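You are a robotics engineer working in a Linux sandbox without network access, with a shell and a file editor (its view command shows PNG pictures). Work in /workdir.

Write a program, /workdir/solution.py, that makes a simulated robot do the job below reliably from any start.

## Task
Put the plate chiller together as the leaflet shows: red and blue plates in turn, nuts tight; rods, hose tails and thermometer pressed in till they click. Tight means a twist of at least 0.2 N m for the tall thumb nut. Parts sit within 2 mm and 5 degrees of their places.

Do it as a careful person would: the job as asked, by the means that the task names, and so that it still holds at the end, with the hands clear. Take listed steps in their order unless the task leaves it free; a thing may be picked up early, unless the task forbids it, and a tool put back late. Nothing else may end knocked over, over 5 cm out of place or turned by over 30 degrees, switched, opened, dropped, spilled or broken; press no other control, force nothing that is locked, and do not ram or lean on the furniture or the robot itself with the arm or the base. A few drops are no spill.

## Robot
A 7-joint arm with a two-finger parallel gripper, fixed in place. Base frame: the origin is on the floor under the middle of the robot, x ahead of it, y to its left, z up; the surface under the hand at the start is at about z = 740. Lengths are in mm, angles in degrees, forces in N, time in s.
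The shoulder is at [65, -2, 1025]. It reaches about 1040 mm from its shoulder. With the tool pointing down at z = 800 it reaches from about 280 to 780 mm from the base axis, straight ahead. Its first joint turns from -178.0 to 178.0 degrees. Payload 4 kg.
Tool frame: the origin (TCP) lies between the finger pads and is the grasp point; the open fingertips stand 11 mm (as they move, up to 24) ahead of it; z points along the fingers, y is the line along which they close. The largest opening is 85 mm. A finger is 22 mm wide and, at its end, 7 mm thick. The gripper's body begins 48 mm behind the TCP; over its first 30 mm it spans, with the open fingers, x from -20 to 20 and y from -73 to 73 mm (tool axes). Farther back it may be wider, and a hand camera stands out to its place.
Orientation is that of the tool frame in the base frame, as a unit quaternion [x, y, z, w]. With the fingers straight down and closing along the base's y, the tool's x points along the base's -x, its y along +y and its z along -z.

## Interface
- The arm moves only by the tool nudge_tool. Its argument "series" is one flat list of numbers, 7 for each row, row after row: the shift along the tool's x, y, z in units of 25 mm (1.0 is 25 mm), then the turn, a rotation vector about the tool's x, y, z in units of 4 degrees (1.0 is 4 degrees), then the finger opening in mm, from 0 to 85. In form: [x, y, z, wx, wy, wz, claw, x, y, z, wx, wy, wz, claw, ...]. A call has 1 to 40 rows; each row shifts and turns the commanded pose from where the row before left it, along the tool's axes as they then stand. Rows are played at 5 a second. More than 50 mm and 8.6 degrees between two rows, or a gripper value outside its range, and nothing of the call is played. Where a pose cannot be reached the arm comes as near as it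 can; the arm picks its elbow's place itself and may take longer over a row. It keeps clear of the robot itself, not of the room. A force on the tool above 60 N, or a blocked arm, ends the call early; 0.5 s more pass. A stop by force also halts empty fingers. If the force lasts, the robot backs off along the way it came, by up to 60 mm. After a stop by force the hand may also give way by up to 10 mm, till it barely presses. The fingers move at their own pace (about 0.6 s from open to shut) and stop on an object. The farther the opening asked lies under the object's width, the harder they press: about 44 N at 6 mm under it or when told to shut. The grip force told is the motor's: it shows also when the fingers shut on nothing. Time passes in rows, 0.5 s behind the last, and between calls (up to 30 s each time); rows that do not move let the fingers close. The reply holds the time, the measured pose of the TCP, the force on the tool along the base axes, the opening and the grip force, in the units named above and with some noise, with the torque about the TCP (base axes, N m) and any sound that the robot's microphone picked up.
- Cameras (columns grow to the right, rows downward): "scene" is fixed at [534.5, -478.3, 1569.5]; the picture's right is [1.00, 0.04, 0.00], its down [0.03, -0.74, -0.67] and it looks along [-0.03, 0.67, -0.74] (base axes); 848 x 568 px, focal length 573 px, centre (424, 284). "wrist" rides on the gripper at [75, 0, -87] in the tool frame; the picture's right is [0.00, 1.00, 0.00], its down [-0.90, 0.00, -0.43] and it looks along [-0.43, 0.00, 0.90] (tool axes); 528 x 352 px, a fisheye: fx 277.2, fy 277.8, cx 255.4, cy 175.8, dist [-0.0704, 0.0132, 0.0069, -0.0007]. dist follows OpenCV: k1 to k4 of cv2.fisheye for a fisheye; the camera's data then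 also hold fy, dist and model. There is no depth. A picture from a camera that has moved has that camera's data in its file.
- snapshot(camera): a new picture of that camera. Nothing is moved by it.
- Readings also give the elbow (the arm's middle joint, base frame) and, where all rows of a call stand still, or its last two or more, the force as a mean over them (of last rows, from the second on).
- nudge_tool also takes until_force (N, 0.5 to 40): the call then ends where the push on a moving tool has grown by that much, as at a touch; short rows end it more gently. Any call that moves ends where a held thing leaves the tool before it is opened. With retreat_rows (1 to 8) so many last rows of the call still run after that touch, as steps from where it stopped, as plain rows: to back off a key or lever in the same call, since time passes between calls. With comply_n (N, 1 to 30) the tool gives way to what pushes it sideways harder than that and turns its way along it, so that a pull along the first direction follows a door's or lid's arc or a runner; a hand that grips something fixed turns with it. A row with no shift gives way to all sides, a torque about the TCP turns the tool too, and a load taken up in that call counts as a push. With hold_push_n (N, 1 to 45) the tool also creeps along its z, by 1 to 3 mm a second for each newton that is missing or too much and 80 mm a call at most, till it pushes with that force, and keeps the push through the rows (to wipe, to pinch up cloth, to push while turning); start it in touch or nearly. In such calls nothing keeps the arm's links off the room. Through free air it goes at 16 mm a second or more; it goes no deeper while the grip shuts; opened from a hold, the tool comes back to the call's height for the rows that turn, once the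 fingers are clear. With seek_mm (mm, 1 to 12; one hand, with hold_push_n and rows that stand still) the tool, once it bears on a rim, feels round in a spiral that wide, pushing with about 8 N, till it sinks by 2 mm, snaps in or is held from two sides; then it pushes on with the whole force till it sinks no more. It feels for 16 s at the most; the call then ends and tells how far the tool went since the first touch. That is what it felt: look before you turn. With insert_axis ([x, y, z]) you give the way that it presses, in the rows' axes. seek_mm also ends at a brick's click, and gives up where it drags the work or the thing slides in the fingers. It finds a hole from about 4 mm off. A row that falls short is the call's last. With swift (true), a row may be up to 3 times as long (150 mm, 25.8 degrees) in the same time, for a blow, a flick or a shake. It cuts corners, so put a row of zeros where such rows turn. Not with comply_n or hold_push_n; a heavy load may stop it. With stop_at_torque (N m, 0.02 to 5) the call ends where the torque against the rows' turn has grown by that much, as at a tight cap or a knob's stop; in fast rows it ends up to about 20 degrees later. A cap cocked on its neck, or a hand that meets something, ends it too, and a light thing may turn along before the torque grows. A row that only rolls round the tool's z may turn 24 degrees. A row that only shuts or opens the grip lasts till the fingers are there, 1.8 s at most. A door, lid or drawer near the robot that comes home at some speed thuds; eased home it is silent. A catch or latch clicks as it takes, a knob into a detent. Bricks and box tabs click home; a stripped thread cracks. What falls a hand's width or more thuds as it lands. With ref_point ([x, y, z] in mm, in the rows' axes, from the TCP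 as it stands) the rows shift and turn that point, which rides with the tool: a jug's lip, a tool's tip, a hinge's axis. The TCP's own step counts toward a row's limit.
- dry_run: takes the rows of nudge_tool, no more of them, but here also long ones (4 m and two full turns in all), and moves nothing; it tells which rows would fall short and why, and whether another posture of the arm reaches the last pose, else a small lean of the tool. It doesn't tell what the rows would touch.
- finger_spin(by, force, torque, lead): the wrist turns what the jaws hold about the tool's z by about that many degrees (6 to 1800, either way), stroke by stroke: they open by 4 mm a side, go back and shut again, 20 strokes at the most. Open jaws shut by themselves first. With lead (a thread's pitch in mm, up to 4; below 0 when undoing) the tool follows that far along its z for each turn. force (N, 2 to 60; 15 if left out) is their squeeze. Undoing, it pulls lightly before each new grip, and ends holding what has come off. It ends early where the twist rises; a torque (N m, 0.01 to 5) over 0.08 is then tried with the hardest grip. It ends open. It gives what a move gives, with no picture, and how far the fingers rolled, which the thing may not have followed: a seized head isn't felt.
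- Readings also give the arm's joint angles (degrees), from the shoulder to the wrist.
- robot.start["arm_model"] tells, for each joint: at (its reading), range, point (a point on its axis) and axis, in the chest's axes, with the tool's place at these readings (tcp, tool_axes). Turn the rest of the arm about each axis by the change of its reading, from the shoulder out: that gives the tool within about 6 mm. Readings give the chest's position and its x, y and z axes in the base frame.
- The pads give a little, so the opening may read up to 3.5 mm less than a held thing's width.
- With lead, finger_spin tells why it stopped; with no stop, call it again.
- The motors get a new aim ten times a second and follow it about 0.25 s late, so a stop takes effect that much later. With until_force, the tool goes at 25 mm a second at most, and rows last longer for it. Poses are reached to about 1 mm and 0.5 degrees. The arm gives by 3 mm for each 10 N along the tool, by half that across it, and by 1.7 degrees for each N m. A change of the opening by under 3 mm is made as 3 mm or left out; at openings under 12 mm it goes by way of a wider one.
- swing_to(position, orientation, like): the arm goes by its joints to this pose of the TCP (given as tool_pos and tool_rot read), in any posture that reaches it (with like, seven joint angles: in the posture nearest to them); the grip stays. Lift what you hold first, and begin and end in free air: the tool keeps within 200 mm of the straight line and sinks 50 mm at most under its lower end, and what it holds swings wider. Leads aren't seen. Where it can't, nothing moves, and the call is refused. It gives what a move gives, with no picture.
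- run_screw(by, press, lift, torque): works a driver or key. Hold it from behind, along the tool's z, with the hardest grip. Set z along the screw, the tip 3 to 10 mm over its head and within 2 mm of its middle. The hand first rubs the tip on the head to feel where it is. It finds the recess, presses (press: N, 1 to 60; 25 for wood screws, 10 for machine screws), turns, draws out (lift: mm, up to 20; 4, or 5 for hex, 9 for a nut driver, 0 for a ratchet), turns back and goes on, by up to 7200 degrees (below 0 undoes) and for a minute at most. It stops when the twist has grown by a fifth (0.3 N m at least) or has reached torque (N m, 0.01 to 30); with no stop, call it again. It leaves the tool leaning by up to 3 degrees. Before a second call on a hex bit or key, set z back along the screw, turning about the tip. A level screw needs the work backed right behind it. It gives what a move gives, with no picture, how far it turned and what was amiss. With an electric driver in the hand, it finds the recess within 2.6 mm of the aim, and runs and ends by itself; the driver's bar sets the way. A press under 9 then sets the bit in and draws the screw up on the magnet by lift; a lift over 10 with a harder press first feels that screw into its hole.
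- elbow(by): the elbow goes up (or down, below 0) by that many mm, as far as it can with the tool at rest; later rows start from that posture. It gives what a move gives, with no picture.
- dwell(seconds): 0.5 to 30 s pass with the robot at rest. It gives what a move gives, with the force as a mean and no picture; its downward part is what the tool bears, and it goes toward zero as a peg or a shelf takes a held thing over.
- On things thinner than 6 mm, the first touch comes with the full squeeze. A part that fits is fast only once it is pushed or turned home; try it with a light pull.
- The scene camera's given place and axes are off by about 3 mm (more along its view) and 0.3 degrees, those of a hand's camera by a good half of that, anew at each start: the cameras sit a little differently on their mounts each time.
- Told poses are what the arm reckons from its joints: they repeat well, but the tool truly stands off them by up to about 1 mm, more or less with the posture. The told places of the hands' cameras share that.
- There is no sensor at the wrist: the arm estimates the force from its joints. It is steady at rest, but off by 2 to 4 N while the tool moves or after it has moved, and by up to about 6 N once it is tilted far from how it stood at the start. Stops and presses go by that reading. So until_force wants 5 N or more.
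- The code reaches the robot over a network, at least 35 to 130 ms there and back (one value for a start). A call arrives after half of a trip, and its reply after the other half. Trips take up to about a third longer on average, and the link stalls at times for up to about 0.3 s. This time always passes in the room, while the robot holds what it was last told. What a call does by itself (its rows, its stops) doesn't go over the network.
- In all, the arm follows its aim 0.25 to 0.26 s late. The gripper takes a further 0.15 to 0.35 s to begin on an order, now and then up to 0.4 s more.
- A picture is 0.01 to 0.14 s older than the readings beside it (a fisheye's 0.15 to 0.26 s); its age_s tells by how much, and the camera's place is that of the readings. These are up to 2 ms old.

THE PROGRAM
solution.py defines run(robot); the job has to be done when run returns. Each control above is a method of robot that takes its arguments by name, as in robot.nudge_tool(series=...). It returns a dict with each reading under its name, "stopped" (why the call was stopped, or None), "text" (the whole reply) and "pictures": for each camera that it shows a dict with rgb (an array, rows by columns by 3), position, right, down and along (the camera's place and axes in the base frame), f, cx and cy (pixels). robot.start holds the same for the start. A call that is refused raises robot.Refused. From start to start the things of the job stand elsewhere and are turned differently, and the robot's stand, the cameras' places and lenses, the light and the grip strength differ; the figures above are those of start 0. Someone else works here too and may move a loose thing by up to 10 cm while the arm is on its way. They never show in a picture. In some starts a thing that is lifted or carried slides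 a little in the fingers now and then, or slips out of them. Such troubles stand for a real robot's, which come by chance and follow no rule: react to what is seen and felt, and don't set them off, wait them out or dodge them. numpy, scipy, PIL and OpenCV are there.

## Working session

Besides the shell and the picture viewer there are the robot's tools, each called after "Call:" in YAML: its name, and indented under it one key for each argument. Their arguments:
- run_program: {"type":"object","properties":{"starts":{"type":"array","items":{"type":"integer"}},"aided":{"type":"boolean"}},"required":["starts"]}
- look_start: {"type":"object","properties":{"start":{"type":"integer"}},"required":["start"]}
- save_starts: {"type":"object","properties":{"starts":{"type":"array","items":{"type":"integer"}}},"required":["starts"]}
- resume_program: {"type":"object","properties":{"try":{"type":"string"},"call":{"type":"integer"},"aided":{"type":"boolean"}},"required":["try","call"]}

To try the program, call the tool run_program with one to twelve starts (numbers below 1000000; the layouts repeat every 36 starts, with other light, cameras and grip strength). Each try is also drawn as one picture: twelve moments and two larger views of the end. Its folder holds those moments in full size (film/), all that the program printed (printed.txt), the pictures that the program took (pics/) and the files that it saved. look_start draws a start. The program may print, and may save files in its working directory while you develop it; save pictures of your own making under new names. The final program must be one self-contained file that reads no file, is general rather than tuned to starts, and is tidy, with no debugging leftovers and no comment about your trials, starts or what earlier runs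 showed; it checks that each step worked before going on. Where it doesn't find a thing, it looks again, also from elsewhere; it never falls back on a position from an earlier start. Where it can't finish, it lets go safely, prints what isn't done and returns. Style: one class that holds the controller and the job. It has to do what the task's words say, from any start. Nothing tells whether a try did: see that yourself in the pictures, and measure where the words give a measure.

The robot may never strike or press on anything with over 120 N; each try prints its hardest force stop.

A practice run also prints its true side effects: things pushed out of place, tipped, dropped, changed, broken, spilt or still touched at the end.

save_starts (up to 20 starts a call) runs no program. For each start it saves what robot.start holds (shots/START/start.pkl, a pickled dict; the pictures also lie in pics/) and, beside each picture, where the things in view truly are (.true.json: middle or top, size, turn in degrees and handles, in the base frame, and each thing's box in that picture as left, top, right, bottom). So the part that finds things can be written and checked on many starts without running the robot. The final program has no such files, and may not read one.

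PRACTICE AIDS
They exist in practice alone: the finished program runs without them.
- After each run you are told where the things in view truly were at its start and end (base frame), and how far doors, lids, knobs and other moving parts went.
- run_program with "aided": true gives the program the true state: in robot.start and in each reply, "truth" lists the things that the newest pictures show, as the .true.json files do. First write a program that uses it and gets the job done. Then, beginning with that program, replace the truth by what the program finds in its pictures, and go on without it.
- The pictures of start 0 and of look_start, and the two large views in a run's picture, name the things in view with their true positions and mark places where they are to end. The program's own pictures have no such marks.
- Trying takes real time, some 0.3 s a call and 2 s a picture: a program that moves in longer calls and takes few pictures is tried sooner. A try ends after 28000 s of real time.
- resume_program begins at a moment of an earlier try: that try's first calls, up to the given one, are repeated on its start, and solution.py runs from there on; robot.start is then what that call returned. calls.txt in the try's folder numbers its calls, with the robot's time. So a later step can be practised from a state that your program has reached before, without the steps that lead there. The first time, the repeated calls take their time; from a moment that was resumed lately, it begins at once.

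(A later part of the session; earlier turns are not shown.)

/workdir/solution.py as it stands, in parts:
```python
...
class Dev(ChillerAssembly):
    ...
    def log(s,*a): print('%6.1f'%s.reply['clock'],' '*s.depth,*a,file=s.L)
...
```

Call:
run_program:
  starts: [0,1,2,3,5,8,12,16,19,20,24,30]

```text
start 0: the program ran to its end; ended at 842 s after 280 calls; force stops 0; side effects: none; picture: runs/028_start0/film.png
truly, at the start (base frame, mm): chiller base middle [504.0, 304.0, 782.0], turned -47.0 degrees; red gasket plate middle [126.0, 368.0, 756.0], turned -51.0 degrees; red gasket plate middle [193.0, 422.0, 756.0], turned -51.0 degrees; red gasket plate middle [260.0, 475.0, 756.0], turned -51.0 degrees; red gasket plate middle [327.0, 529.0, 756.0], turned -51.0 degrees; blue gasket plate middle [599.0, -122.0, 756.0], turned -46.0 degrees; blue gasket plate middle [661.0, -63.0, 756.0], turned -46.0 degrees; blue gasket plate middle [723.0, -4.0, 756.0], turned -46.0 degrees; blue gasket plate middle [786.0, 56.0, 756.0], turned -46.0 degrees; black pressure plate middle [339.0, 243.0, 754.0], turned -56.0 degrees; brass guide rod middle [466.0, 151.0, 791.0], turned -44.0 degrees; brass guide rod middle [562.0, 61.0, 791.0], turned -44.0 degrees; tall thumb nut middle [407.0, 596.0, 753.0], turned 97.0 degrees; tall thumb nut middle [469.0, 490.0, 753.0], turned 19.0 degrees; tall thumb nut middle [461.0, -15.0, 753.0], turned 174.0 degrees; tall thumb nut middle [805.0, 205.0, 753.0], turned 76.0 degrees
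truly, at the end (base frame, mm): chiller base middle [504.0, 304.0, 782.0], turned -47.0 degrees; red gasket plate middle [126.0, 368.0, 756.0], turned -51.0 degrees; red gasket plate middle [193.0, 422.0, 756.0], turned -51.0 degrees; red gasket plate middle [260.0, 475.0, 756.0], turned -51.0 degrees; red gasket plate middle [327.0, 529.0, 756.0], turned -51.0 degrees; blue gasket plate middle [599.0, -122.0, 756.0], turned -46.0 degrees; blue gasket plate middle [661.0, -63.0, 756.0], turned -46.0 degrees; blue gasket plate middle [723.0, -4.0, 756.0], turned -46.0 degrees; blue gasket plate middle [786.0, 56.0, 756.0], turned -46.0 degrees; black pressure plate middle [339.0, 243.0, 754.0], turned -56.0 degrees; brass guide rod middle [360.0, 625.0, 744.0], turned 119.0 degrees; brass guide rod middle [562.0, 61.0, 791.0], turned -44.0 degrees; tall thumb nut middle [407.0, 596.0, 753.0], turned 97.0 degrees; tall thumb nut middle [469.0, 490.0, 753.0], turned 19.0 degrees; tall thumb nut middle [461.0, -15.0, 753.0], turned 174.0 degrees; tall thumb nut middle [805.0, 205.0, 753.0], turned 76.0 degrees
Trying again: the guide rod is not where it was.
Trying again: the fingers met something beside the guide rod.
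Trying again: the fingers met something beside the guide rod.
got rod base
Stopped: enough. Not done: guide rods, gasket plates, pressure plate, thumb nuts, hose tails, thermometer

start 1: the program ran to its end; ended at 1474 s after 558 calls; force stops 0; side effects: none; picture: runs/028_start1/film.png
truly, at the start (base frame, mm): chiller base middle [403.0, 389.0, 782.0], turned -45.0 degrees; red gasket plate middle [104.0, 547.0, 756.0], turned -46.0 degrees; red gasket plate middle [166.0, 607.0, 756.0], turned -46.0 degrees; red gasket plate middle [227.0, 667.0, 756.0], turned -46.0 degrees; red gasket plate middle [289.0, 727.0, 756.0], turned -46.0 degrees; blue gasket plate middle [533.0, 44.0, 756.0], turned -64.0 degrees; blue gasket plate middle [610.0, 82.0, 756.0], turned -64.0 degrees; blue gasket plate middle [688.0, 119.0, 756.0], turned -64.0 degrees; blue gasket plate middle [765.0, 156.0, 756.0], turned -64.0 degrees; black pressure plate middle [228.0, 375.0, 754.0], turned -43.0 degrees; brass guide rod middle [342.0, 235.0, 791.0], turned -45.0 degrees; brass guide rod middle [436.0, 142.0, 791.0], turned -45.0 degrees; tall thumb nut middle [431.0, 526.0, 753.0], turned -163.0 degrees; tall thumb nut middle [599.0, 390.0, 753.0], turned -119.0 degrees; tall thumb nut middle [473.0, 189.0, 753.0], turned 60.0 degrees; tall thumb nut middle [515.0, 401.0, 753.0], turned 131.0 degrees
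truly, at the end (base frame, mm): chiller base middle [403.0, 389.0, 782.0], turned -45.0 degrees; red gasket plate middle [104.0, 547.0, 756.0], turned -46.0 degrees; red gasket plate middle [166.0, 607.0, 756.0], turned -46.0 degrees; red gasket plate middle [227.0, 667.0, 756.0], turned -46.0 degrees; red gasket plate middle [289.0, 727.0, 756.0], turned -46.0 degrees; blue gasket plate middle [533.0, 44.0, 756.0], turned -64.0 degrees; blue gasket plate middle [610.0, 82.0, 756.0], turned -64.0 degrees; blue gasket plate middle [688.0, 119.0, 756.0], turned -64.0 degrees; blue gasket plate middle [765.0, 156.0, 756.0], turned -64.0 degrees; black pressure plate middle [228.0, 375.0, 754.0], turned -43.0 degrees; brass guide rod middle [300.0, 534.0, 744.0], turned 153.0 degrees; brass guide rod middle [436.0, 142.0, 791.0], turned -45.0 degrees; tall thumb nut middle [431.0, 526.0, 753.0], turned -163.0 degrees; tall thumb nut middle [599.0, 390.0, 753.0], turned -119.0 degrees; tall thumb nut middle [473.0, 189.0, 753.0], turned 60.0 degrees; tall thumb nut middle [515.0, 401.0, 753.0], turned 131.0 degrees
got rod block
got tail base
Trying again: the fingers met something beside the guide rod.
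Trying again: the fingers missed the guide rod.
Trying again: the fingers met something beside the guide rod.
Trying again: the fingers met something beside the guide rod.
Trying again: the fingers met something beside the guide rod.
GIVEN UP rod base the fingers met something beside the guide rod
Stopped: enough. Not done: guide rods, gasket plates, pressure plate, thumb nuts, hose tails, thermometer

start 2: the program ran to its end; ended at 1182 s after 430 calls; force stops 0; side effects: none; picture: runs/028_start2/film.png
truly, at the start (base frame, mm): chiller base middle [610.0, 90.0, 782.0], turned -90.0 degrees; red gasket plate middle [477.0, 443.0, 756.0], turned -95.0 degrees; red gasket plate middle [562.0, 436.0, 756.0], turned -95.0 degrees; red gasket plate middle [648.0, 428.0, 756.0], turned -95.0 degrees; red gasket plate middle [734.0, 421.0, 756.0], turned -95.0 degrees; blue gasket plate middle [500.0, -240.0, 756.0], turned -113.0 degrees; blue gasket plate middle [579.0, -273.0, 756.0], turned -113.0 degrees; blue gasket plate middle [659.0, -307.0, 756.0], turned -113.0 degrees; blue gasket plate middle [738.0, -340.0, 756.0], turned -113.0 degrees; black pressure plate middle [440.0, 185.0, 754.0], turned -90.0 degrees; brass guide rod middle [500.0, 28.0, 791.0], turned -92.0 degrees; brass guide rod middle [496.0, -104.0, 791.0], turned -92.0 degrees; tall thumb nut middle [386.0, 366.0, 753.0], turned 84.0 degrees; tall thumb nut middle [571.0, 224.0, 753.0], turned 124.0 degrees; tall thumb nut middle [374.0, 31.0, 753.0], turned 66.0 degrees; tall thumb nut middle [739.0, -49.0, 753.0], turned -54.0 degrees
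truly, at the end (base frame, mm): chiller base middle [610.0, 90.0, 782.0], turned -90.0 degrees; red gasket plate middle [477.0, 443.0, 756.0], turned -95.0 degrees; red gasket plate middle [562.0, 436.0, 756.0], turned -95.0 degrees; red gasket plate middle [648.0, 428.0, 756.0], turned -95.0 degrees; red gasket plate middle [734.0, 421.0, 756.0], turned -95.0 degrees; blue gasket plate middle [500.0, -240.0, 756.0], turned -113.0 degrees; blue gasket plate middle [579.0, -273.0, 756.0], turned -113.0 degrees; blue gasket plate middle [659.0, -307.0, 756.0], turned -113.0 degrees; blue gasket plate middle [738.0, -340.0, 756.0], turned -113.0 degrees; black pressure plate middle [440.0, 185.0, 754.0], turned -90.0 degrees; brass guide rod middle [539.0, 20.0, 744.0], turned 1.0 degrees; brass guide rod middle [490.0, -103.0, 791.0], turned -92.0 degrees; tall thumb nut middle [386.0, 366.0, 753.0], turned 84.0 degrees; tall thumb nut middle [571.0, 224.0, 753.0], turned 124.0 degrees; tall thumb nut middle [374.0, 31.0, 753.0], turned 66.0 degrees; tall thumb nut middle [715.0, -18.0, 751.0], turned -20.0 degrees
got rod leaflet
got tail block
got rod block
Trying again: the fingers met something beside the guide rod.
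Trying again: the fingers missed the guide rod.
Trying again: the fingers missed the guide rod.
Trying again: there is no way to grip the guide rod.
Trying again: the fingers met something beside the guide rod.
GIVEN UP rod base the fingers met something beside the guide rod
Stopped: enough. Not done: guide rods, gasket plates, pressure plate, thumb nuts, hose tails, thermometer

start 3: the program ran to its end; ended at 1043 s after 339 calls; force stops 0; side effects: none; picture: runs/028_start3/film.png
truly, at the start (base frame, mm): chiller base middle [556.0, 295.0, 782.0], turned -45.0 degrees; red gasket plate middle [184.0, 366.0, 756.0], turned -48.0 degrees; red gasket plate middle [248.0, 424.0, 756.0], turned -48.0 degrees; red gasket plate middle [312.0, 481.0, 756.0], turned -48.0 degrees; red gasket plate middle [376.0, 538.0, 756.0], turned -48.0 degrees; blue gasket plate middle [651.0, -94.0, 756.0], turned -44.0 degrees; blue gasket plate middle [711.0, -33.0, 756.0], turned -44.0 degrees; blue gasket plate middle [771.0, 29.0, 756.0], turned -44.0 degrees; blue gasket plate middle [832.0, 90.0, 756.0], turned -44.0 degrees; black pressure plate middle [409.0, 259.0, 754.0], turned -46.0 degrees; brass guide rod middle [516.0, 146.0, 791.0], turned -45.0 degrees; brass guide rod middle [610.0, 53.0, 791.0], turned -45.0 degrees; tall thumb nut middle [647.0, 374.0, 753.0], turned -39.0 degrees; tall thumb nut middle [444.0, 577.0, 753.0], turned -52.0 degrees; tall thumb nut middle [920.0, 6.0, 753.0], turned 58.0 degrees; tall thumb nut middle [711.0, 268.0, 753.0], turned -98.0 degrees
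truly, at the end (base frame, mm): chiller base middle [556.0, 296.0, 782.0], turned -44.0 degrees; red gasket plate middle [184.0, 366.0, 756.0], turned -48.0 degrees; red gasket plate middle [248.0, 424.0, 756.0], turned -48.0 degrees; red gasket plate middle [312.0, 481.0, 756.0], turned -48.0 degrees; red gasket plate middle [376.0, 537.0, 756.0], turned -50.0 degrees; blue gasket plate middle [651.0, -94.0, 756.0], turned -44.0 degrees; blue gasket plate middle [711.0, -33.0, 756.0], turned -44.0 degrees; blue gasket plate middle [771.0, 29.0, 756.0], turned -44.0 degrees; blue gasket plate middle [832.0, 90.0, 756.0], turned -44.0 degrees; black pressure plate middle [409.0, 259.0, 754.0], turned -46.0 degrees; brass guide rod middle [659.0, 178.0, 744.0], turned 29.0 degrees; brass guide rod middle [610.0, 53.0, 791.0], turned -45.0 degrees; tall thumb nut middle [647.0, 374.0, 753.0], turned -39.0 degrees; tall thumb nut middle [610.0, 149.0, 753.0], turned -86.0 degrees; tall thumb nut middle [920.0, 6.0, 753.0], turned 58.0 degrees; tall thumb nut middle [711.0, 268.0, 753.0], turned -98.0 degrees
Trying again: the guide rod is not where it was.
got rod leaflet
got nut block
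GIVEN UP rod block the guide rod slipped out of the fingers
Trying again: no guide rod could be taken.
Trying again: the fingers missed the guide rod.
got rod base
Stopped: enough. Not done: guide rods, gasket plates, pressure plate, thumb nuts, hose tails, thermometer

start 5: the program ran to its end; ended at 821 s after 294 calls; force stops 0; side effects: ch tail1 on the floor; picture: runs/028_start5/film.png
truly, at the start (base frame, mm): chiller base middle [599.0, 146.0, 782.0], turned 89.0 degrees; red gasket plate middle [425.0, 410.0, 756.0], turned -83.0 degrees; red gasket plate middle [511.0, 421.0, 756.0], turned -83.0 degrees; red gasket plate middle [596.0, 431.0, 756.0], turned -83.0 degrees; red gasket plate middle [681.0, 442.0, 756.0], turned -83.0 degrees; blue gasket plate middle [469.0, -241.0, 756.0], turned -106.0 degrees; blue gasket plate middle [552.0, -265.0, 756.0], turned -106.0 degrees; blue gasket plate middle [634.0, -289.0, 756.0], turned -106.0 degrees; blue gasket plate middle [717.0, -314.0, 756.0], turned -106.0 degrees; black pressure plate middle [466.0, 195.0, 754.0], turned -93.0 degrees; brass guide rod middle [470.0, 54.0, 791.0], turned -88.0 degrees; brass guide rod middle [474.0, -78.0, 791.0], turned -88.0 degrees; tall thumb nut middle [358.0, 242.0, 753.0], turned 9.0 degrees; tall thumb nut middle [591.0, 306.0, 753.0], turned 172.0 degrees; tall thumb nut middle [617.0, -20.0, 753.0], turned 117.0 degrees; tall thumb nut middle [718.0, 174.0, 753.0], turned 128.0 degrees
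truly, at the end (base frame, mm): chiller base middle [599.0, 146.0, 782.0], turned 89.0 degrees; red gasket plate middle [425.0, 410.0, 756.0], turned -83.0 degrees; red gasket plate middle [511.0, 421.0, 756.0], turned -83.0 degrees; red gasket plate middle [596.0, 431.0, 756.0], turned -83.0 degrees; red gasket plate middle [681.0, 442.0, 756.0], turned -83.0 degrees; blue gasket plate middle [469.0, -241.0, 756.0], turned -106.0 degrees; blue gasket plate middle [552.0, -265.0, 756.0], turned -106.0 degrees; blue gasket plate middle [634.0, -289.0, 756.0], turned -106.0 degrees; blue gasket plate middle [717.0, -314.0, 756.0], turned -106.0 degrees; black pressure plate middle [466.0, 195.0, 754.0], turned -93.0 degrees; brass guide rod middle [685.0, 301.0, 744.0], turned -73.0 degrees; brass guide rod middle [474.0, -78.0, 791.0], turned -88.0 degrees; tall thumb nut middle [685.0, -1.0, 753.0], turned -66.0 degrees; tall thumb nut middle [591.0, 306.0, 753.0], turned 172.0 degrees; tall thumb nut middle [617.0, -20.0, 753.0], turned 117.0 degrees; tall thumb nut middle [718.0, 174.0, 753.0], turned 128.0 degrees
got rod block
got nut base
Trying again: the fingers met something beside the guide rod.
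Trying again: the fingers missed the guide rod.
got rod base
Stopped: enough. Not done: guide rods, gasket plates, pressure plate, thumb nuts, hose tails, thermometer

start 8: the program ran to its end; ended at 733 s after 242 calls; force stops 0; side effects: none; picture: runs/028_start8/film.png
truly, at the start (base frame, mm): chiller base middle [571.0, 0.0, 782.0], turned -91.0 degrees; red gasket plate middle [404.0, 330.0, 756.0], turned -90.0 degrees; red gasket plate middle [490.0, 329.0, 756.0], turned -90.0 degrees; red gasket plate middle [576.0, 329.0, 756.0], turned -90.0 degrees; red gasket plate middle [662.0, 328.0, 756.0], turned -90.0 degrees; blue gasket plate middle [469.0, -347.0, 756.0], turned -91.0 degrees; blue gasket plate middle [555.0, -348.0, 756.0], turned -91.0 degrees; blue gasket plate middle [641.0, -350.0, 756.0], turned -91.0 degrees; blue gasket plate middle [727.0, -352.0, 756.0], turned -91.0 degrees; black pressure plate middle [441.0, 103.0, 754.0], turned -91.0 degrees; brass guide rod middle [468.0, -62.0, 791.0], turned -90.0 degrees; brass guide rod middle [468.0, -194.0, 791.0], turned -90.0 degrees; tall thumb nut middle [729.0, 280.0, 753.0], turned -82.0 degrees; tall thumb nut middle [710.0, -22.0, 753.0], turned 39.0 degrees; tall thumb nut middle [618.0, -222.0, 753.0], turned -146.0 degrees; tall thumb nut middle [589.0, -156.0, 753.0], turned -11.0 degrees
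truly, at the end (base frame, mm): chiller base middle [571.0, 0.0, 782.0], turned -91.0 degrees; red gasket plate middle [404.0, 330.0, 756.0], turned -90.0 degrees; red gasket plate middle [490.0, 329.0, 756.0], turned -90.0 degrees; red gasket plate middle [576.0, 329.0, 756.0], turned -90.0 degrees; red gasket plate middle [662.0, 328.0, 756.0], turned -90.0 degrees; blue gasket plate middle [469.0, -347.0, 756.0], turned -91.0 degrees; blue gasket plate middle [555.0, -348.0, 756.0], turned -91.0 degrees; blue gasket plate middle [641.0, -350.0, 756.0], turned -91.0 degrees; blue gasket plate middle [727.0, -352.0, 756.0], turned -91.0 degrees; black pressure plate middle [441.0, 103.0, 754.0], turned -91.0 degrees; brass guide rod middle [684.0, -201.0, 744.0], turned -3.0 degrees; brass guide rod middle [468.0, -194.0, 791.0], turned -90.0 degrees; tall thumb nut middle [729.0, 280.0, 753.0], turned -82.0 degrees; tall thumb nut middle [710.0, -22.0, 753.0], turned 39.0 degrees; tall thumb nut middle [618.0, -222.0, 753.0], turned -146.0 degrees; tall thumb nut middle [589.0, -156.0, 753.0], turned -11.0 degrees
Trying again: no guide rod could be taken.
got rod leaflet
Stopped: enough. Not done: guide rods, gasket plates, pressure plate, thumb nuts, hose tails, thermometer

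start 12: the program ran to its end; ended at 2556 s after 749 calls; force stops 0; side effects: none; picture: runs/028_start12/film.png
truly, at the start (base frame, mm): chiller base middle [474.0, 318.0, 782.0], turned -45.0 degrees; red gasket plate middle [109.0, 449.0, 756.0], turned -38.0 degrees; red gasket plate middle [162.0, 517.0, 756.0], turned -38.0 degrees; red gasket plate middle [215.0, 585.0, 756.0], turned -38.0 degrees; red gasket plate middle [267.0, 653.0, 756.0], turned -38.0 degrees; blue gasket plate middle [600.0, -54.0, 756.0], turned -41.0 degrees; blue gasket plate middle [657.0, 10.0, 756.0], turned -41.0 degrees; blue gasket plate middle [713.0, 75.0, 756.0], turned -41.0 degrees; blue gasket plate middle [770.0, 140.0, 756.0], turned -41.0 degrees; black pressure plate middle [286.0, 265.0, 754.0], turned -45.0 degrees; brass guide rod middle [410.0, 181.0, 791.0], turned -45.0 degrees; brass guide rod middle [503.0, 88.0, 791.0], turned -45.0 degrees; tall thumb nut middle [354.0, 518.0, 753.0], turned 168.0 degrees; tall thumb nut middle [113.0, 313.0, 753.0], turned 54.0 degrees; tall thumb nut middle [838.0, 263.0, 753.0], turned -90.0 degrees; tall thumb nut middle [631.0, 266.0, 753.0], turned 33.0 degrees
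truly, at the end (base frame, mm): chiller base middle [474.0, 318.0, 782.0], turned -45.0 degrees; red gasket plate middle [109.0, 449.0, 756.0], turned -38.0 degrees; red gasket plate middle [162.0, 517.0, 756.0], turned -38.0 degrees; red gasket plate middle [215.0, 585.0, 756.0], turned -38.0 degrees; red gasket plate middle [267.0, 653.0, 756.0], turned -38.0 degrees; blue gasket plate middle [600.0, -54.0, 756.0], turned -41.0 degrees; blue gasket plate middle [657.0, 10.0, 756.0], turned -41.0 degrees; blue gasket plate middle [713.0, 75.0, 756.0], turned -41.0 degrees; blue gasket plate middle [770.0, 140.0, 756.0], turned -41.0 degrees; black pressure plate middle [286.0, 265.0, 754.0], turned -45.0 degrees; brass guide rod middle [459.0, 167.0, 744.0], turned -136.0 degrees; brass guide rod middle [504.0, 87.0, 791.0], turned -45.0 degrees; tall thumb nut middle [354.0, 518.0, 753.0], turned 168.0 degrees; tall thumb nut middle [560.0, 125.0, 753.0], turned 176.0 degrees; tall thumb nut middle [838.0, 263.0, 753.0], turned -90.0 degrees; tall thumb nut middle [631.0, 266.0, 753.0], turned 33.0 degrees
Trying again: no guide rod could be taken.
got rod leaflet
got nut block
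Trying again: no guide rod could be taken.
Trying again: no guide rod could be taken.
Trying again: no guide rod could be taken.
Trying again: no guide rod could be taken.
Trying again: no guide rod could be taken.
GIVEN UP rod block no guide rod could be taken
Stopped: enough. Not done: guide rods, gasket plates, pressure plate, thumb nuts, hose tails, thermometer

start 16: the program ran to its end; ended at 756 s after 222 calls; force stops 0; side effects: none; picture: runs/028_start16/film.png
truly, at the start (base frame, mm): chiller base middle [558.0, 355.0, 782.0], turned -45.0 degrees; red gasket plate middle [187.0, 507.0, 756.0], turned -30.0 degrees; red gasket plate middle [230.0, 582.0, 756.0], turned -30.0 degrees; red gasket plate middle [273.0, 656.0, 756.0], turned -30.0 degrees; red gasket plate middle [316.0, 730.0, 756.0], turned -30.0 degrees; blue gasket plate middle [616.0, -49.0, 756.0], turned -45.0 degrees; blue gasket plate middle [677.0, 12.0, 756.0], turned -45.0 degrees; blue gasket plate middle [737.0, 73.0, 756.0], turned -45.0 degrees; blue gasket plate middle [798.0, 134.0, 756.0], turned -45.0 degrees; black pressure plate middle [317.0, 323.0, 754.0], turned -50.0 degrees; brass guide rod middle [458.0, 217.0, 791.0], turned -34.0 degrees; brass guide rod middle [568.0, 143.0, 791.0], turned -34.0 degrees; tall thumb nut middle [446.0, 447.0, 753.0], turned -161.0 degrees; tall thumb nut middle [405.0, 555.0, 753.0], turned 135.0 degrees; tall thumb nut middle [466.0, 6.0, 753.0], turned 24.0 degrees; tall thumb nut middle [636.0, 230.0, 753.0], turned -69.0 degrees
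truly, at the end (base frame, mm): chiller base middle [558.0, 355.0, 782.0], turned -45.0 degrees; red gasket plate middle [187.0, 507.0, 756.0], turned -30.0 degrees; red gasket plate middle [230.0, 582.0, 756.0], turned -30.0 degrees; red gasket plate middle [273.0, 656.0, 756.0], turned -30.0 degrees; red gasket plate middle [316.0, 730.0, 756.0], turned -30.0 degrees; blue gasket plate middle [616.0, -49.0, 756.0], turned -45.0 degrees; blue gasket plate middle [677.0, 12.0, 756.0], turned -45.0 degrees; blue gasket plate middle [737.0, 73.0, 756.0], turned -45.0 degrees; blue gasket plate middle [798.0, 134.0, 756.0], turned -45.0 degrees; black pressure plate middle [317.0, 323.0, 754.0], turned -50.0 degrees; brass guide rod middle [462.0, 116.0, 744.0], turned 53.0 degrees; brass guide rod middle [568.0, 143.0, 791.0], turned -34.0 degrees; tall thumb nut middle [446.0, 447.0, 753.0], turned -161.0 degrees; tall thumb nut middle [405.0, 555.0, 753.0], turned 135.0 degrees; tall thumb nut middle [466.0, 6.0, 753.0], turned 24.0 degrees; tall thumb nut middle [636.0, 230.0, 753.0], turned -69.0 degrees
Trying again: there is no way to grip the guide rod.
Trying again: there is no way to grip the guide rod.
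Trying again: there is no way to grip the guide rod.
Trying again: there is no way to grip the guide rod.
Trying again: there is no way to grip the guide rod.
GIVEN UP rod block there is no way to grip the guide rod
Stopped: enough. Not done: guide rods, gasket plates, pressure plate, thumb nuts, hose tails, thermometer

start 19: the program ran to its end; ended at 880 s after 350 calls; force stops 0; side effects: none; picture: runs/028_start19/film.png
truly, at the start (base frame, mm): chiller base middle [510.0, -160.0, 782.0], turned -90.0 degrees; red gasket plate middle [338.0, 151.0, 756.0], turned -80.0 degrees; red gasket plate middle [423.0, 167.0, 756.0], turned -80.0 degrees; red gasket plate middle [507.0, 182.0, 756.0], turned -80.0 degrees; red gasket plate middle [592.0, 198.0, 756.0], turned -80.0 degrees; blue gasket plate middle [317.0, -483.0, 756.0], turned -92.0 degrees; blue gasket plate middle [403.0, -485.0, 756.0], turned -92.0 degrees; blue gasket plate middle [489.0, -487.0, 756.0], turned -92.0 degrees; blue gasket plate middle [575.0, -490.0, 756.0], turned -92.0 degrees; black pressure plate middle [340.0, -65.0, 754.0], turned -90.0 degrees; brass guide rod middle [368.0, -212.0, 791.0], turned -90.0 degrees; brass guide rod middle [368.0, -344.0, 791.0], turned -90.0 degrees; tall thumb nut middle [250.0, 122.0, 753.0], turned 116.0 degrees; tall thumb nut middle [614.0, -100.0, 753.0], turned 153.0 degrees; tall thumb nut middle [558.0, -310.0, 753.0], turned 95.0 degrees; tall thumb nut middle [251.0, -159.0, 753.0], turned -63.0 degrees
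truly, at the end (base frame, mm): chiller base middle [510.0, -160.0, 782.0], turned -90.0 degrees; red gasket plate middle [338.0, 151.0, 756.0], turned -80.0 degrees; red gasket plate middle [423.0, 167.0, 756.0], turned -80.0 degrees; red gasket plate middle [507.0, 182.0, 756.0], turned -80.0 degrees; red gasket plate middle [592.0, 198.0, 756.0], turned -80.0 degrees; blue gasket plate middle [317.0, -483.0, 756.0], turned -92.0 degrees; blue gasket plate middle [403.0, -485.0, 756.0], turned -92.0 degrees; blue gasket plate middle [489.0, -487.0, 756.0], turned -92.0 degrees; blue gasket plate middle [575.0, -490.0, 756.0], turned -92.0 degrees; black pressure plate middle [340.0, -65.0, 754.0], turned -90.0 degrees; brass guide rod middle [683.0, -304.0, 744.0], turned 1.0 degrees; brass guide rod middle [368.0, -344.0, 791.0], turned -90.0 degrees; tall thumb nut middle [250.0, 122.0, 753.0], turned 116.0 degrees; tall thumb nut middle [614.0, -100.0, 753.0], turned 153.0 degrees; tall thumb nut middle [558.0, -310.0, 753.0], turned 95.0 degrees; tall thumb nut middle [251.0, -159.0, 753.0], turned -63.0 degrees
Trying again: a guide rod is not to be seen.
Trying again: a guide rod is not to be seen.
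Trying again: a guide rod is not to be seen.
Trying again: a guide rod is not to be seen.
Trying again: a guide rod is not to be seen.
GIVEN UP rod leaflet a guide rod is not to be seen
got tail block
Stopped: enough. Not done: guide rods, gasket plates, pressure plate, thumb nuts, hose tails, thermometer

start 20: the program ran to its end; ended at 1542 s after 497 calls; force stops 0; side effects: none; picture: runs/028_start20/film.png
truly, at the start (base frame, mm): chiller base middle [510.0, -160.0, 782.0], turned -90.0 degrees; red gasket plate middle [382.0, 151.0, 756.0], turned -66.0 degrees; red gasket plate middle [461.0, 186.0, 756.0], turned -66.0 degrees; red gasket plate middle [540.0, 220.0, 756.0], turned -66.0 degrees; red gasket plate middle [619.0, 254.0, 756.0], turned -66.0 degrees; blue gasket plate middle [340.0, -518.0, 756.0], turned -95.0 degrees; blue gasket plate middle [426.0, -526.0, 756.0], turned -95.0 degrees; blue gasket plate middle [511.0, -534.0, 756.0], turned -95.0 degrees; blue gasket plate middle [597.0, -541.0, 756.0], turned -95.0 degrees; black pressure plate middle [335.0, -119.0, 754.0], turned -180.0 degrees; brass guide rod middle [368.0, -212.0, 791.0], turned -90.0 degrees; brass guide rod middle [368.0, -344.0, 791.0], turned -90.0 degrees; tall thumb nut middle [369.0, 12.0, 753.0], turned -142.0 degrees; tall thumb nut middle [577.0, 22.0, 753.0], turned 143.0 degrees; tall thumb nut middle [576.0, -302.0, 753.0], turned -99.0 degrees; tall thumb nut middle [459.0, -298.0, 753.0], turned -30.0 degrees
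truly, at the end (base frame, mm): chiller base middle [510.0, -160.0, 782.0], turned -90.0 degrees; red gasket plate middle [382.0, 151.0, 756.0], turned -66.0 degrees; red gasket plate middle [461.0, 186.0, 756.0], turned -66.0 degrees; red gasket plate middle [540.0, 220.0, 756.0], turned -66.0 degrees; red gasket plate middle [619.0, 254.0, 756.0], turned -66.0 degrees; blue gasket plate middle [340.0, -518.0, 756.0], turned -95.0 degrees; blue gasket plate middle [426.0, -526.0, 756.0], turned -95.0 degrees; blue gasket plate middle [511.0, -534.0, 756.0], turned -95.0 degrees; blue gasket plate middle [597.0, -541.0, 756.0], turned -95.0 degrees; black pressure plate middle [317.0, -125.0, 754.0], turned 175.0 degrees; brass guide rod middle [435.0, -261.0, 744.0], turned 20.0 degrees; brass guide rod middle [368.0, -344.0, 791.0], turned -90.0 degrees; tall thumb nut middle [511.0, -300.0, 753.0], turned 44.0 degrees; tall thumb nut middle [577.0, 22.0, 753.0], turned 143.0 degrees; tall thumb nut middle [576.0, -302.0, 753.0], turned -99.0 degrees; tall thumb nut middle [459.0, -298.0, 753.0], turned -30.0 degrees
got rod block
got nut base
Trying again: no guide rod could be taken.
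Trying again: no guide rod could be taken.
Trying again: the fingers met something beside the guide rod.
Trying again: the fingers met something beside the guide rod.
Trying again: the fingers met something beside the guide rod.
GIVEN UP rod base the fingers met something beside the guide rod
Stopped: enough. Not done: guide rods, gasket plates, pressure plate, thumb nuts, hose tails, thermometer

start 24: the program ran to its end; ended at 999 s after 345 calls; force stops 0; side effects: none; picture: runs/028_start24/film.png
truly, at the start (base frame, mm): chiller base middle [521.0, 277.0, 782.0], turned -44.0 degrees; red gasket plate middle [119.0, 381.0, 756.0], turned -43.0 degrees; red gasket plate middle [178.0, 444.0, 756.0], turned -43.0 degrees; red gasket plate middle [236.0, 507.0, 756.0], turned -43.0 degrees; red gasket plate middle [295.0, 570.0, 756.0], turned -43.0 degrees; blue gasket plate middle [598.0, -88.0, 756.0], turned -45.0 degrees; blue gasket plate middle [659.0, -27.0, 756.0], turned -45.0 degrees; blue gasket plate middle [720.0, 34.0, 756.0], turned -45.0 degrees; blue gasket plate middle [781.0, 95.0, 756.0], turned -45.0 degrees; black pressure plate middle [291.0, 185.0, 754.0], turned 141.0 degrees; brass guide rod middle [445.0, 146.0, 791.0], turned -45.0 degrees; brass guide rod middle [539.0, 52.0, 791.0], turned -45.0 degrees; tall thumb nut middle [380.0, 45.0, 753.0], turned 102.0 degrees; tall thumb nut middle [456.0, 636.0, 753.0], turned 87.0 degrees; tall thumb nut middle [440.0, 400.0, 753.0], turned 63.0 degrees; tall thumb nut middle [794.0, 208.0, 753.0], turned 10.0 degrees
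truly, at the end (base frame, mm): chiller base middle [521.0, 277.0, 782.0], turned -44.0 degrees; red gasket plate middle [119.0, 381.0, 756.0], turned -43.0 degrees; red gasket plate middle [178.0, 444.0, 756.0], turned -43.0 degrees; red gasket plate middle [236.0, 507.0, 756.0], turned -43.0 degrees; red gasket plate middle [295.0, 570.0, 756.0], turned -43.0 degrees; blue gasket plate middle [598.0, -88.0, 756.0], turned -45.0 degrees; blue gasket plate middle [659.0, -27.0, 756.0], turned -45.0 degrees; blue gasket plate middle [720.0, 34.0, 756.0], turned -45.0 degrees; blue gasket plate middle [781.0, 95.0, 756.0], turned -45.0 degrees; black pressure plate middle [291.0, 185.0, 754.0], turned 141.0 degrees; brass guide rod middle [360.0, 425.0, 744.0], turned -169.0 degrees; brass guide rod middle [539.0, 52.0, 791.0], turned -45.0 degrees; tall thumb nut middle [380.0, 45.0, 753.0], turned 102.0 degrees; tall thumb nut middle [456.0, 636.0, 753.0], turned 87.0 degrees; tall thumb nut middle [440.0, 400.0, 753.0], turned 63.0 degrees; tall thumb nut middle [794.0, 208.0, 753.0], turned 10.0 degrees
Trying again: a guide rod is not to be seen.
Trying again: a guide rod is not to be seen.
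Trying again: the fingers missed the guide rod.
got rod leaflet
Stopped: enough. Not done: guide rods, gasket plates, pressure plate, thumb nuts, hose tails, thermometer

start 30: the program ran to its end; ended at 1117 s after 432 calls; force stops 1, the hardest at 66 N; side effects: ch rod0 on the floor; picture: runs/028_start30/film.png
truly, at the start (base frame, mm): chiller base middle [474.0, 460.0, 782.0], turned -45.0 degrees; red gasket plate middle [151.0, 598.0, 756.0], turned -40.0 degrees; red gasket plate middle [206.0, 664.0, 756.0], turned -40.0 degrees; red gasket plate middle [262.0, 729.0, 756.0], turned -40.0 degrees; red gasket plate middle [318.0, 795.0, 756.0], turned -40.0 degrees; blue gasket plate middle [593.0, 44.0, 756.0], turned -34.0 degrees; blue gasket plate middle [642.0, 115.0, 756.0], turned -34.0 degrees; blue gasket plate middle [690.0, 186.0, 756.0], turned -34.0 degrees; blue gasket plate middle [739.0, 257.0, 756.0], turned -34.0 degrees; black pressure plate middle [289.0, 417.0, 754.0], turned -42.0 degrees; brass guide rod middle [410.0, 323.0, 791.0], turned -45.0 degrees; brass guide rod middle [503.0, 229.0, 791.0], turned -45.0 degrees; tall thumb nut middle [586.0, 352.0, 753.0], turned -12.0 degrees; tall thumb nut middle [434.0, 626.0, 753.0], turned -11.0 degrees; tall thumb nut middle [304.0, 540.0, 753.0], turned 143.0 degrees; tall thumb nut middle [572.0, 505.0, 753.0], turned 15.0 degrees
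truly, at the end (base frame, mm): chiller base middle [474.0, 460.0, 782.0], turned -45.0 degrees; red gasket plate middle [151.0, 598.0, 756.0], turned -40.0 degrees; red gasket plate middle [206.0, 664.0, 756.0], turned -40.0 degrees; red gasket plate middle [262.0, 729.0, 756.0], turned -40.0 degrees; red gasket plate middle [318.0, 795.0, 756.0], turned -40.0 degrees; blue gasket plate middle [593.0, 44.0, 756.0], turned -34.0 degrees; blue gasket plate middle [642.0, 115.0, 756.0], turned -34.0 degrees; blue gasket plate middle [690.0, 186.0, 756.0], turned -34.0 degrees; blue gasket plate middle [739.0, 257.0, 756.0], turned -34.0 degrees; black pressure plate middle [289.0, 417.0, 754.0], turned -42.0 degrees; brass guide rod middle [365.0, 69.0, 4.0], turned -102.0 degrees; brass guide rod middle [510.0, 237.0, 791.0], turned -46.0 degrees; tall thumb nut middle [586.0, 352.0, 753.0], turned -12.0 degrees; tall thumb nut middle [434.0, 626.0, 753.0], turned -11.0 degrees; tall thumb nut middle [560.0, 275.0, 753.0], turned 115.0 degrees; tall thumb nut middle [572.0, 505.0, 753.0], turned 15.0 degrees
GIVEN UP rod base the hand did not get where it was sent
got nut block
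Trying again: the guide rod slipped out of the fingers.
Trying again: a guide rod is not to be seen.
Trying again: a guide rod is not to be seen.
Trying again: a guide rod is not to be seen.
Trying again: a guide rod is not to be seen.
GIVEN UP rod block a guide rod is not to be seen
Stopped: enough. Not done: guide rods, gasket plates, pressure plate, thumb nuts, hose tails, thermometer
```

```bash
cd /workdir; cp dev/chiller.py solution.py; cat > /tmp/lv.sh <<'E'
#!/bin/sh
# lv.sh RUN FROM TO : compact log
grep -v "travel:\|swing:\|twist" /workdir/runs/$1/log.txt | awk -v a=$2 -v b=$3 '$1 ~ /^[0-9]/ && $1>=a && $1<=b' | grep -v "look_at\|move:\|find_anywhere\|plan_turn: to\| search [a-z]\| shove [a-z]" | sed 's/guide rod/rod/; s/stopped in row [0-9]*: //; s/  */ /g' | cut -c1-${4:-130}
E
chmod +x /tmp/lv.sh; for s in 0 1 2 3 5 8 12 16 19 20 24 30; do echo "== $s $(grep -c 'shove: True' runs/028_start$s/log.txt) shoves"; grep "DROP\|GOT\|GIVEN" runs/028_start$s/log.txt | awk '{printf "%s %s %s %s | ", $1,$2,$3,$4}'; echo; done
```

```text
== 0 4 shoves
261.7 DROP base guide | 823.5 GOT guide rod | 
== 1 8 shoves
177.3 DROP block guide | 393.4 GOT guide rod | 577.0 DROP base blue | 666.3 GOT blue hose | 701.1 DROP base guide | 1467.8 !! GIVEN UP | 
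== 2 3 shoves
144.7 DROP leaflet guide | 255.1 GOT guide rod | 324.4 DROP block blue | 428.7 GOT blue hose | 464.1 DROP block guide | 604.2 GOT guide rod | 643.3 DROP base guide | 1176.8 !! GIVEN UP | 
== 3 8 shoves
160.9 DROP leaflet guide | 257.9 GOT guide rod | 285.8 DROP block thumb | 414.5 GOT thumb nut | 448.0 !! GIVEN UP | 495.4 DROP base guide | 1025.8 GOT guide rod | 
== 5 4 shoves
166.7 DROP block guide | 208.1 GOT guide rod | 246.8 DROP base thumb | 361.6 GOT thumb nut | 398.5 DROP base guide | 806.5 GOT guide rod | 
== 8 10 shoves
155.9 DROP leaflet guide | 717.0 GOT guide rod | 
== 12 42 shoves
157.4 DROP leaflet guide | 507.4 GOT guide rod | 551.2 DROP block thumb | 674.6 GOT thumb nut | 707.9 DROP block guide | 2550.1 !! GIVEN UP | 
== 16 1 shoves
172.9 DROP block guide | 722.3 !! GIVEN UP | 
== 19 1 shoves
183.1 DROP leaflet guide | 670.8 !! GIVEN UP | 743.4 DROP block red | 867.4 GOT red hose | 
== 20 15 shoves
185.1 DROP block guide | 258.3 GOT guide rod | 292.7 DROP base thumb | 416.9 GOT thumb nut | 450.5 DROP base guide | 1536.4 !! GIVEN UP | 
== 24 6 shoves
168.5 DROP leaflet guide | 985.2 GOT guide rod | 
== 30 1 shoves
176.0 !! GIVEN UP | 225.2 DROP block thumb | 281.8 GOT thumb nut | 321.1 DROP block guide | 1106.5 !! GIVEN UP | 
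```

```bash
cd /workdir; grep -v "travel:\|swing:\|twist" runs/028_start5/log.txt | awk '$1 ~ /^[0-9]/' | grep -v "look_at\|move:\|find_anywhere\|plan_turn: to\| search [a-z]\|feel:\|shut\|confirm" | sed 's/guide rod/rod/; s/stopped in row [0-9]*: //; s/  */ /g' | cut -c1-120 | head -60
```

```text
 59.8 survey: mount [0.21, 1.29, -0.11, 0.02, 0.13, 0.02] cpu 26
 59.8 take rod [469.4 54.9 754. ] y-88.4 t0.0 m0.62 lean 0 open 24 cost 0.1
 98.2 take: open 8.2 F55 at [-0.5 -0. 62.9]
 108.2 > [550.8 -8.6 785.4] F [-1.2, -0.3, 1.8] g 8.2 ['touch']
 112.5 put_aside: [575.8 -23. 814.5]
 127.6 search: #12 rod [506. 11.2 745.7] y-121.3 t91.4 m0.77
 127.6 take rod [506. 11.2 745.7] y-121.3 t91.4 m0.77 lean 40 open 24 cost 4.7
 149.3 > [543.5 -9.9 765. ] F [1.8, -0.7, 1.1] g 23.8 ['touch']
 151.8 take: open 7.4 F55 at [-20.7 0. 43. ]
 166.7 DROP block rod [391.1 -77.8 770.2] y0.8 t91.3 m0.59 height 24.11
 168.0 > [381.2 -34.5 788.1] F [-1.1, 0.2, -0.7] g 12.5 ['heard: thud']
 190.8 search: #15 rod [338.8 -77.7 744. ] y-84.7 t90.0 m0.83
 190.8 take rod [338.8 -77.7 744. ] y-84.7 t90.0 m0.83 lean 45 open 24 cost 13.7
 205.6 > [333.4 -18.1 764.4] F [-0.3, 0.6, -1.6] g 23.8 ['touch']
 208.1 take: open 7.4 F55 at [-28.1 0. 57.3]
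 208.1 GOT rod [337.3 -78.1 763.8] y69.7 t89.9 m0.68
 226.0 put_aside: [ 376. -189.8 793.9]
 226.0 take thumb nut [358.3 242.7 740. ] y0.0 t0.0 m0.53 lean 0 open 42 cost 0.8
 241.6 take: open 24.6 F54 at [ 0.7 -0. 27. ]
 246.8 DROP base thumb nut [666.4 90.9 741.3] y-45.8 t0.2 m0.50 height 0.38
 265.6 search: #19 thumb nut [665.8 91.8 740. ] y0.0 t0.0 m0.82
 265.6 shove thumb nut [665.8 91.8 740. ] y0.0 t0.0 m0.82
 310.4 shove: True thumb nut [685. 35.2 740. ] y0.0 t0.0 m0.82 lean 0 cpu 99
 328.4 search: #21 thumb nut [669.9 38.1 740. ] y0.0 t0.0 m0.74
 328.4 take thumb nut [669.9 38.1 740. ] y0.0 t0.0 m0.74 lean 0 open 42 cost 0.6
 361.6 take: open 25.7 F55 at [ 0.2 -0. 25.9]
 361.6 GOT thumb nut [670.1 37.8 760.6] y-0.0 t0.1 m0.46
 366.3 > [684.4 -0.2 766.1] F [-1.0, -1.4, 0.7] g 25.7 ['touch']
 369.6 put_aside: [683.9 -0.3 806. ]
 369.6 take rod [ 434.1 -122. 744. ] y139.4 t90.0 m0.68 lean 40 open 24 cost 5.9
 383.3 > [ 406.2 -154.9 765.1] F [-0.9, -3.9, 2.3] g 24.6 ['touch']
 385.6 take: open 7.4 F55 at [-20.6 0. 44.9]
 398.5 DROP base rod [663. 216.5 758.1] y178.2 t90.3 m0.72 height 12.68
 416.6 search: #25 rod [670. 216.3 744. ] y-95.6 t90.0 m0.88
 416.6 shove rod [670. 216.3 744. ] y-95.6 t90.0 m0.88
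 460.4 shove: True rod [684.8 158. 744. ] y-95.6 t90.0 m0.88 lean 0 cpu 146
 478.4 search: #27 rod [676.1 158.9 744. ] y-105.7 t90.0 m0.97
 478.4 take rod [676.1 158.9 744. ] y-105.7 t90.0 m0.97 lean 0 open 15 cost 13.1
 505.2 > [673.3 142.5 772.7] F [0.4, -0.6, 1.0] g 14.8 ['touch']
 505.2 !! take the fingers met something beside the rod [673.3 142.5 772.7] [14.6 58.8 3.8 61.8 -4. 59.7 63.6]
 569.9 search: #33 rod [676.4 158.9 744.4] y-22.6 t88.3 m0.64
 569.9 take rod [676.4 158.9 744.4] y-22.6 t88.3 m0.64 lean 0 open 15 cost 14.8
 600.8 > [676.4 146.5 768.5] F [3.0, -0.9, -1.0] g 14.4 ['touch']
 603.7 !! take the fingers missed the rod [675.8 146.5 771. ] [ 27.3 61.9 33. 62.2 -32.2 64.2 -100.6]
 653.1 search: #39 rod [678.9 158.1 744. ] y-105.8 t90.0 m0.88
 653.1 shove rod [678.9 158.1 744. ] y-105.8 t90.0 m0.88
 698.2 shove: True rod [683.2 98.4 744. ] y-105.8 t90.0 m0.88 lean 0 cpu 217
 716.0 search: #41 rod [674.5 99.6 743.8] y167.0 t86.4 m0.71
 716.0 shove rod [674.5 99.6 743.8] y167.0 t86.4 m0.71
 759.1 > [662.5 35.1 764.7] F [1.0, -2.6, 0.9] g 0.0 ['touch']
 760.3 shove: True rod [688.3 115. 743.8] y167.0 t86.4 m0.71 lean 0 cpu 249
 781.6 search: #43 rod [683.8 133.5 744. ] y-103.2 t90.0 m0.89
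 781.6 take rod [683.8 133.5 744. ] y-103.2 t90.0 m0.89 lean 45 open 15 cost 16.8
 804.0 > [675. 88.2 764.6] F [-1.6, -2.7, 2.3] g 15.2 ['touch']
 806.5 take: open 7.4 F55 at [17.8 0. 47. ]
 806.5 GOT rod [684.3 132.6 764.2] y-51.8 t89.9 m0.70
 818.2 put_aside: [651. 289.6 793.2]
 821.5 END cpu 259
```

View /workdir/runs/028_start5/film.png

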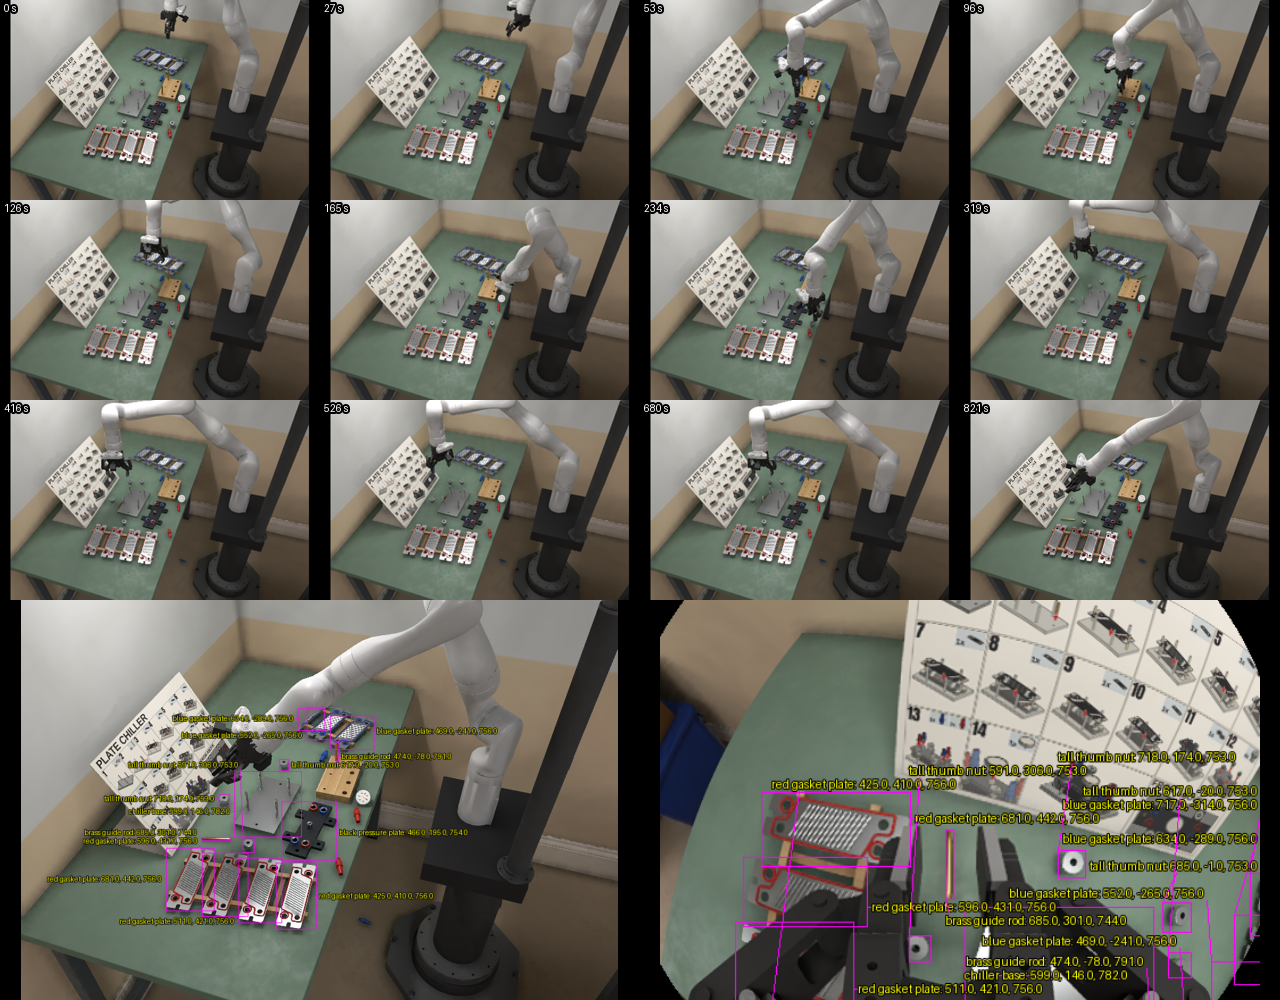

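```bash
cd /workdir; for x in "12 700 1100" "20 450 900" "8 150 720"; do set -- $x; echo "== $1"; grep -v "travel:\|swing:\|twist" runs/028_start$1/log.txt | awk -v a=$2 -v b=$3 '$1 ~ /^[0-9]/ && $1>=a && $1<=b' | grep "search:\|shove:\|!!\|DROP\| take [a-z]\|touch" | sed 's/guide rod/rod/; s/stopped in row [0-9]*: //; s/  */ /g; s/cpu.*//' | cut -c1-100 | head -20; done
```

```text
== 12
 707.9 DROP block rod [433.4 194.9 769.3] y-135.2 t89.9 m0.60 height 24.54
 739.4 search: #36 rod [432.8 194.1 743. ] y23.1 t81.7 m0.73
 775.5 > [498.3 132.9 782.9] F [-0.2, 0.2, -1.6] g 0.0 ['touch']
 776.6 shove: True rod [432.8 194.1 743. ] y23.1 t81.7 m0.73 lean 0 
 793.7 search: #38 rod [432.5 194.2 744. ] y-46.1 t90.0 m0.85
 822.9 > [497.8 132.8 782.8] F [-2.4, -1.2, -0.6] g 0.0 ['touch']
 824.0 shove: True rod [432.5 194.2 744. ] y-46.1 t90.0 m0.85 lean 0 
 848.2 search: #40 rod [432.1 194.2 744. ] y-46.0 t90.0 m0.82
 877.4 > [498. 132.9 782.7] F [-1.0, -1.2, -0.3] g 0.0 ['touch']
 878.5 shove: True rod [432.1 194.2 744. ] y-46.0 t90.0 m0.82 lean 0 
 902.7 search: #42 rod [432.8 194.2 742.9] y14.3 t81.3 m0.70
 938.5 > [497.8 132.7 782.9] F [-1.6, -1.4, 1.4] g 0.0 ['touch']
 939.8 shove: True rod [432.8 194.2 742.9] y14.3 t81.3 m0.70 lean 0 
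 956.6 search: #44 rod [432.4 194.2 744. ] y134.2 t90.0 m0.77
 984.8 > [498.2 133.2 782.5] F [-0.3, -0.3, -0.4] g 0.0 ['touch']
 985.9 shove: True rod [432.4 194.2 744. ] y134.2 t90.0 m0.77 lean 0 
1010.2 search: #46 rod [432.8 193.8 743.7] y21.3 t85.9 m0.71
1044.9 > [498.2 132.3 782.9] F [-1.7, 0.7, 0.4] g 0.0 ['touch']
1046.2 shove: True rod [432.8 193.8 743.7] y21.3 t85.9 m0.71 lean 0 
1046.2 !! fetch no rod could be taken [500.1 129.9 823. ] [ 38.2 39.1 33.7 102.7 -28.8 46.9 -36.3]
== 20
 450.5 DROP base rod [ 446.2 -111.2 757.4] y0.1 t90.1 m0.65 height 12.19
 471.0 search: #27 rod [ 443.8 -110.9 744. ] y92.8 t90.0 m0.93
 506.2 > [447.3 -85.5 775.1] F [-2.1, 0.1, 1.0] g 0.0 ['touch']
 507.4 shove: True rod [ 443.8 -110.9 744. ] y92.8 t90.0 m0.93 lean 23 
 525.4 search: #29 rod [ 444.3 -110.8 744.6] y176.7 t90.5 m0.76
 560.7 > [443.4 -86.2 773.5] F [-0.4, 0.7, 1.0] g 0.0 ['touch']
 561.9 shove: True rod [ 444.3 -110.8 744.6] y176.7 t90.5 m0.76 lean 20 
 579.9 search: #31 rod [ 444.1 -111.3 743.3] y-145.9 t86.7 m0.72
 619.6 > [443.1 -86.6 773.3] F [-0.6, 1.9, 1.8] g 0.0 ['touch']
 620.8 shove: True rod [ 444.1 -111.3 743.3] y-145.9 t86.7 m0.72 lean 20 
 639.3 search: #33 rod [ 444.2 -110.7 744.1] y-178.0 t90.1 m0.77
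 677.3 > [443.3 -86.7 773.5] F [0.1, 1.6, 0.2] g 0.0 ['touch']
 678.5 shove: True rod [ 444.2 -110.7 744.1] y-178.0 t90.1 m0.77 lean 20 
 696.7 search: #35 rod [ 444. -110.9 744.2] y2.5 t90.2 m0.78
 734.9 > [442.8 -87.2 773.5] F [-0.9, 0.9, 1.3] g 0.0 ['touch']
 736.1 shove: True rod [ 444. -110.9 744.2] y2.5 t90.2 m0.78 lean 20 
 754.4 search: #37 rod [ 444.1 -110.9 744.7] y3.7 t90.6 m0.77
 786.6 > [443.6 -86. 773.7] F [-1.2, 1.1, 1.3] g 0.0 ['touch']
 787.8 shove: True rod [ 444.1 -110.9 744.7] y3.7 t90.6 m0.77 lean 20 
 787.8 !! fetch no rod could be taken [443. -69.5 811.5] [ 8.3 32.9 4.3 118.3 32.5 34. 59.7]
== 8
 155.9 DROP leaflet rod [767.8 148.6 751.9] y1.7 t90.1 m0.61 height 7.12
 177.3 search: #15 rod [767.2 148.8 743.9] y168.1 t89.3 m0.78
 208.8 shove: True rod [748.4 92.2 743.9] y168.1 t89.3 m0.78 lean 12 
 225.4 search: #17 rod [770.4 117.1 744. ] y-82.9 t90.0 m0.88
 257.2 shove: True rod [757.4 58.1 744. ] y-82.9 t90.0 m0.88 lean 12 
 270.2 search: #19 rod [778. 73.5 744.3] y103.9 t90.0 m0.91
 302.9 shove: True rod [771.7 13.1 744.3] y103.9 t90.0 m0.91 lean 12 
 315.9 search: #21 rod [779.2 28.9 744.3] y102.8 t90.0 m0.95
 350.9 shove: True rod [772. -31.9 744.3] y102.8 t90.0 m0.95 lean 12 
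 367.7 search: #23 rod [780.3 -22.2 744.3] y103.2 t90.0 m0.96
 408.3 shove: True rod [772.9 -82.2 744.3] y103.2 t90.0 m0.96 lean 12 
 421.3 search: #25 rod [781.3 -66.9 744. ] y-77.1 t90.0 m0.94
 456.2 shove: True rod [ 773.1 -127.9 744. ] y-77.1 t90.0 m0.94 lean 12 
 456.2 !! fetch no rod could be taken [742.8 -45.3 805.9] [ 5.3 57. 24.3 64.1 -30.6 53.2 -54. ]
 474.9 search: #27 rod [ 782.6 -111.6 744. ] y102.9 t90.0 m0.91
 510.8 shove: True rod [ 775.3 -172.4 744. ] y102.9 t90.0 m0.91 lean 12 
 523.9 search: #29 rod [ 783.7 -165.6 744. ] y102.9 t90.0 m0.95
 556.6 shove: True rod [ 777.4 -225.1 744. ] y102.9 t90.0 m0.95 lean 12 
 572.6 search: #31 rod [ 788.7 -219.4 744. ] y105.0 t90.0 m0.90
 607.6 shove: True rod [ 755. -170.9 744. ] y105.0 t90.0 m0.90 lean 12 
```

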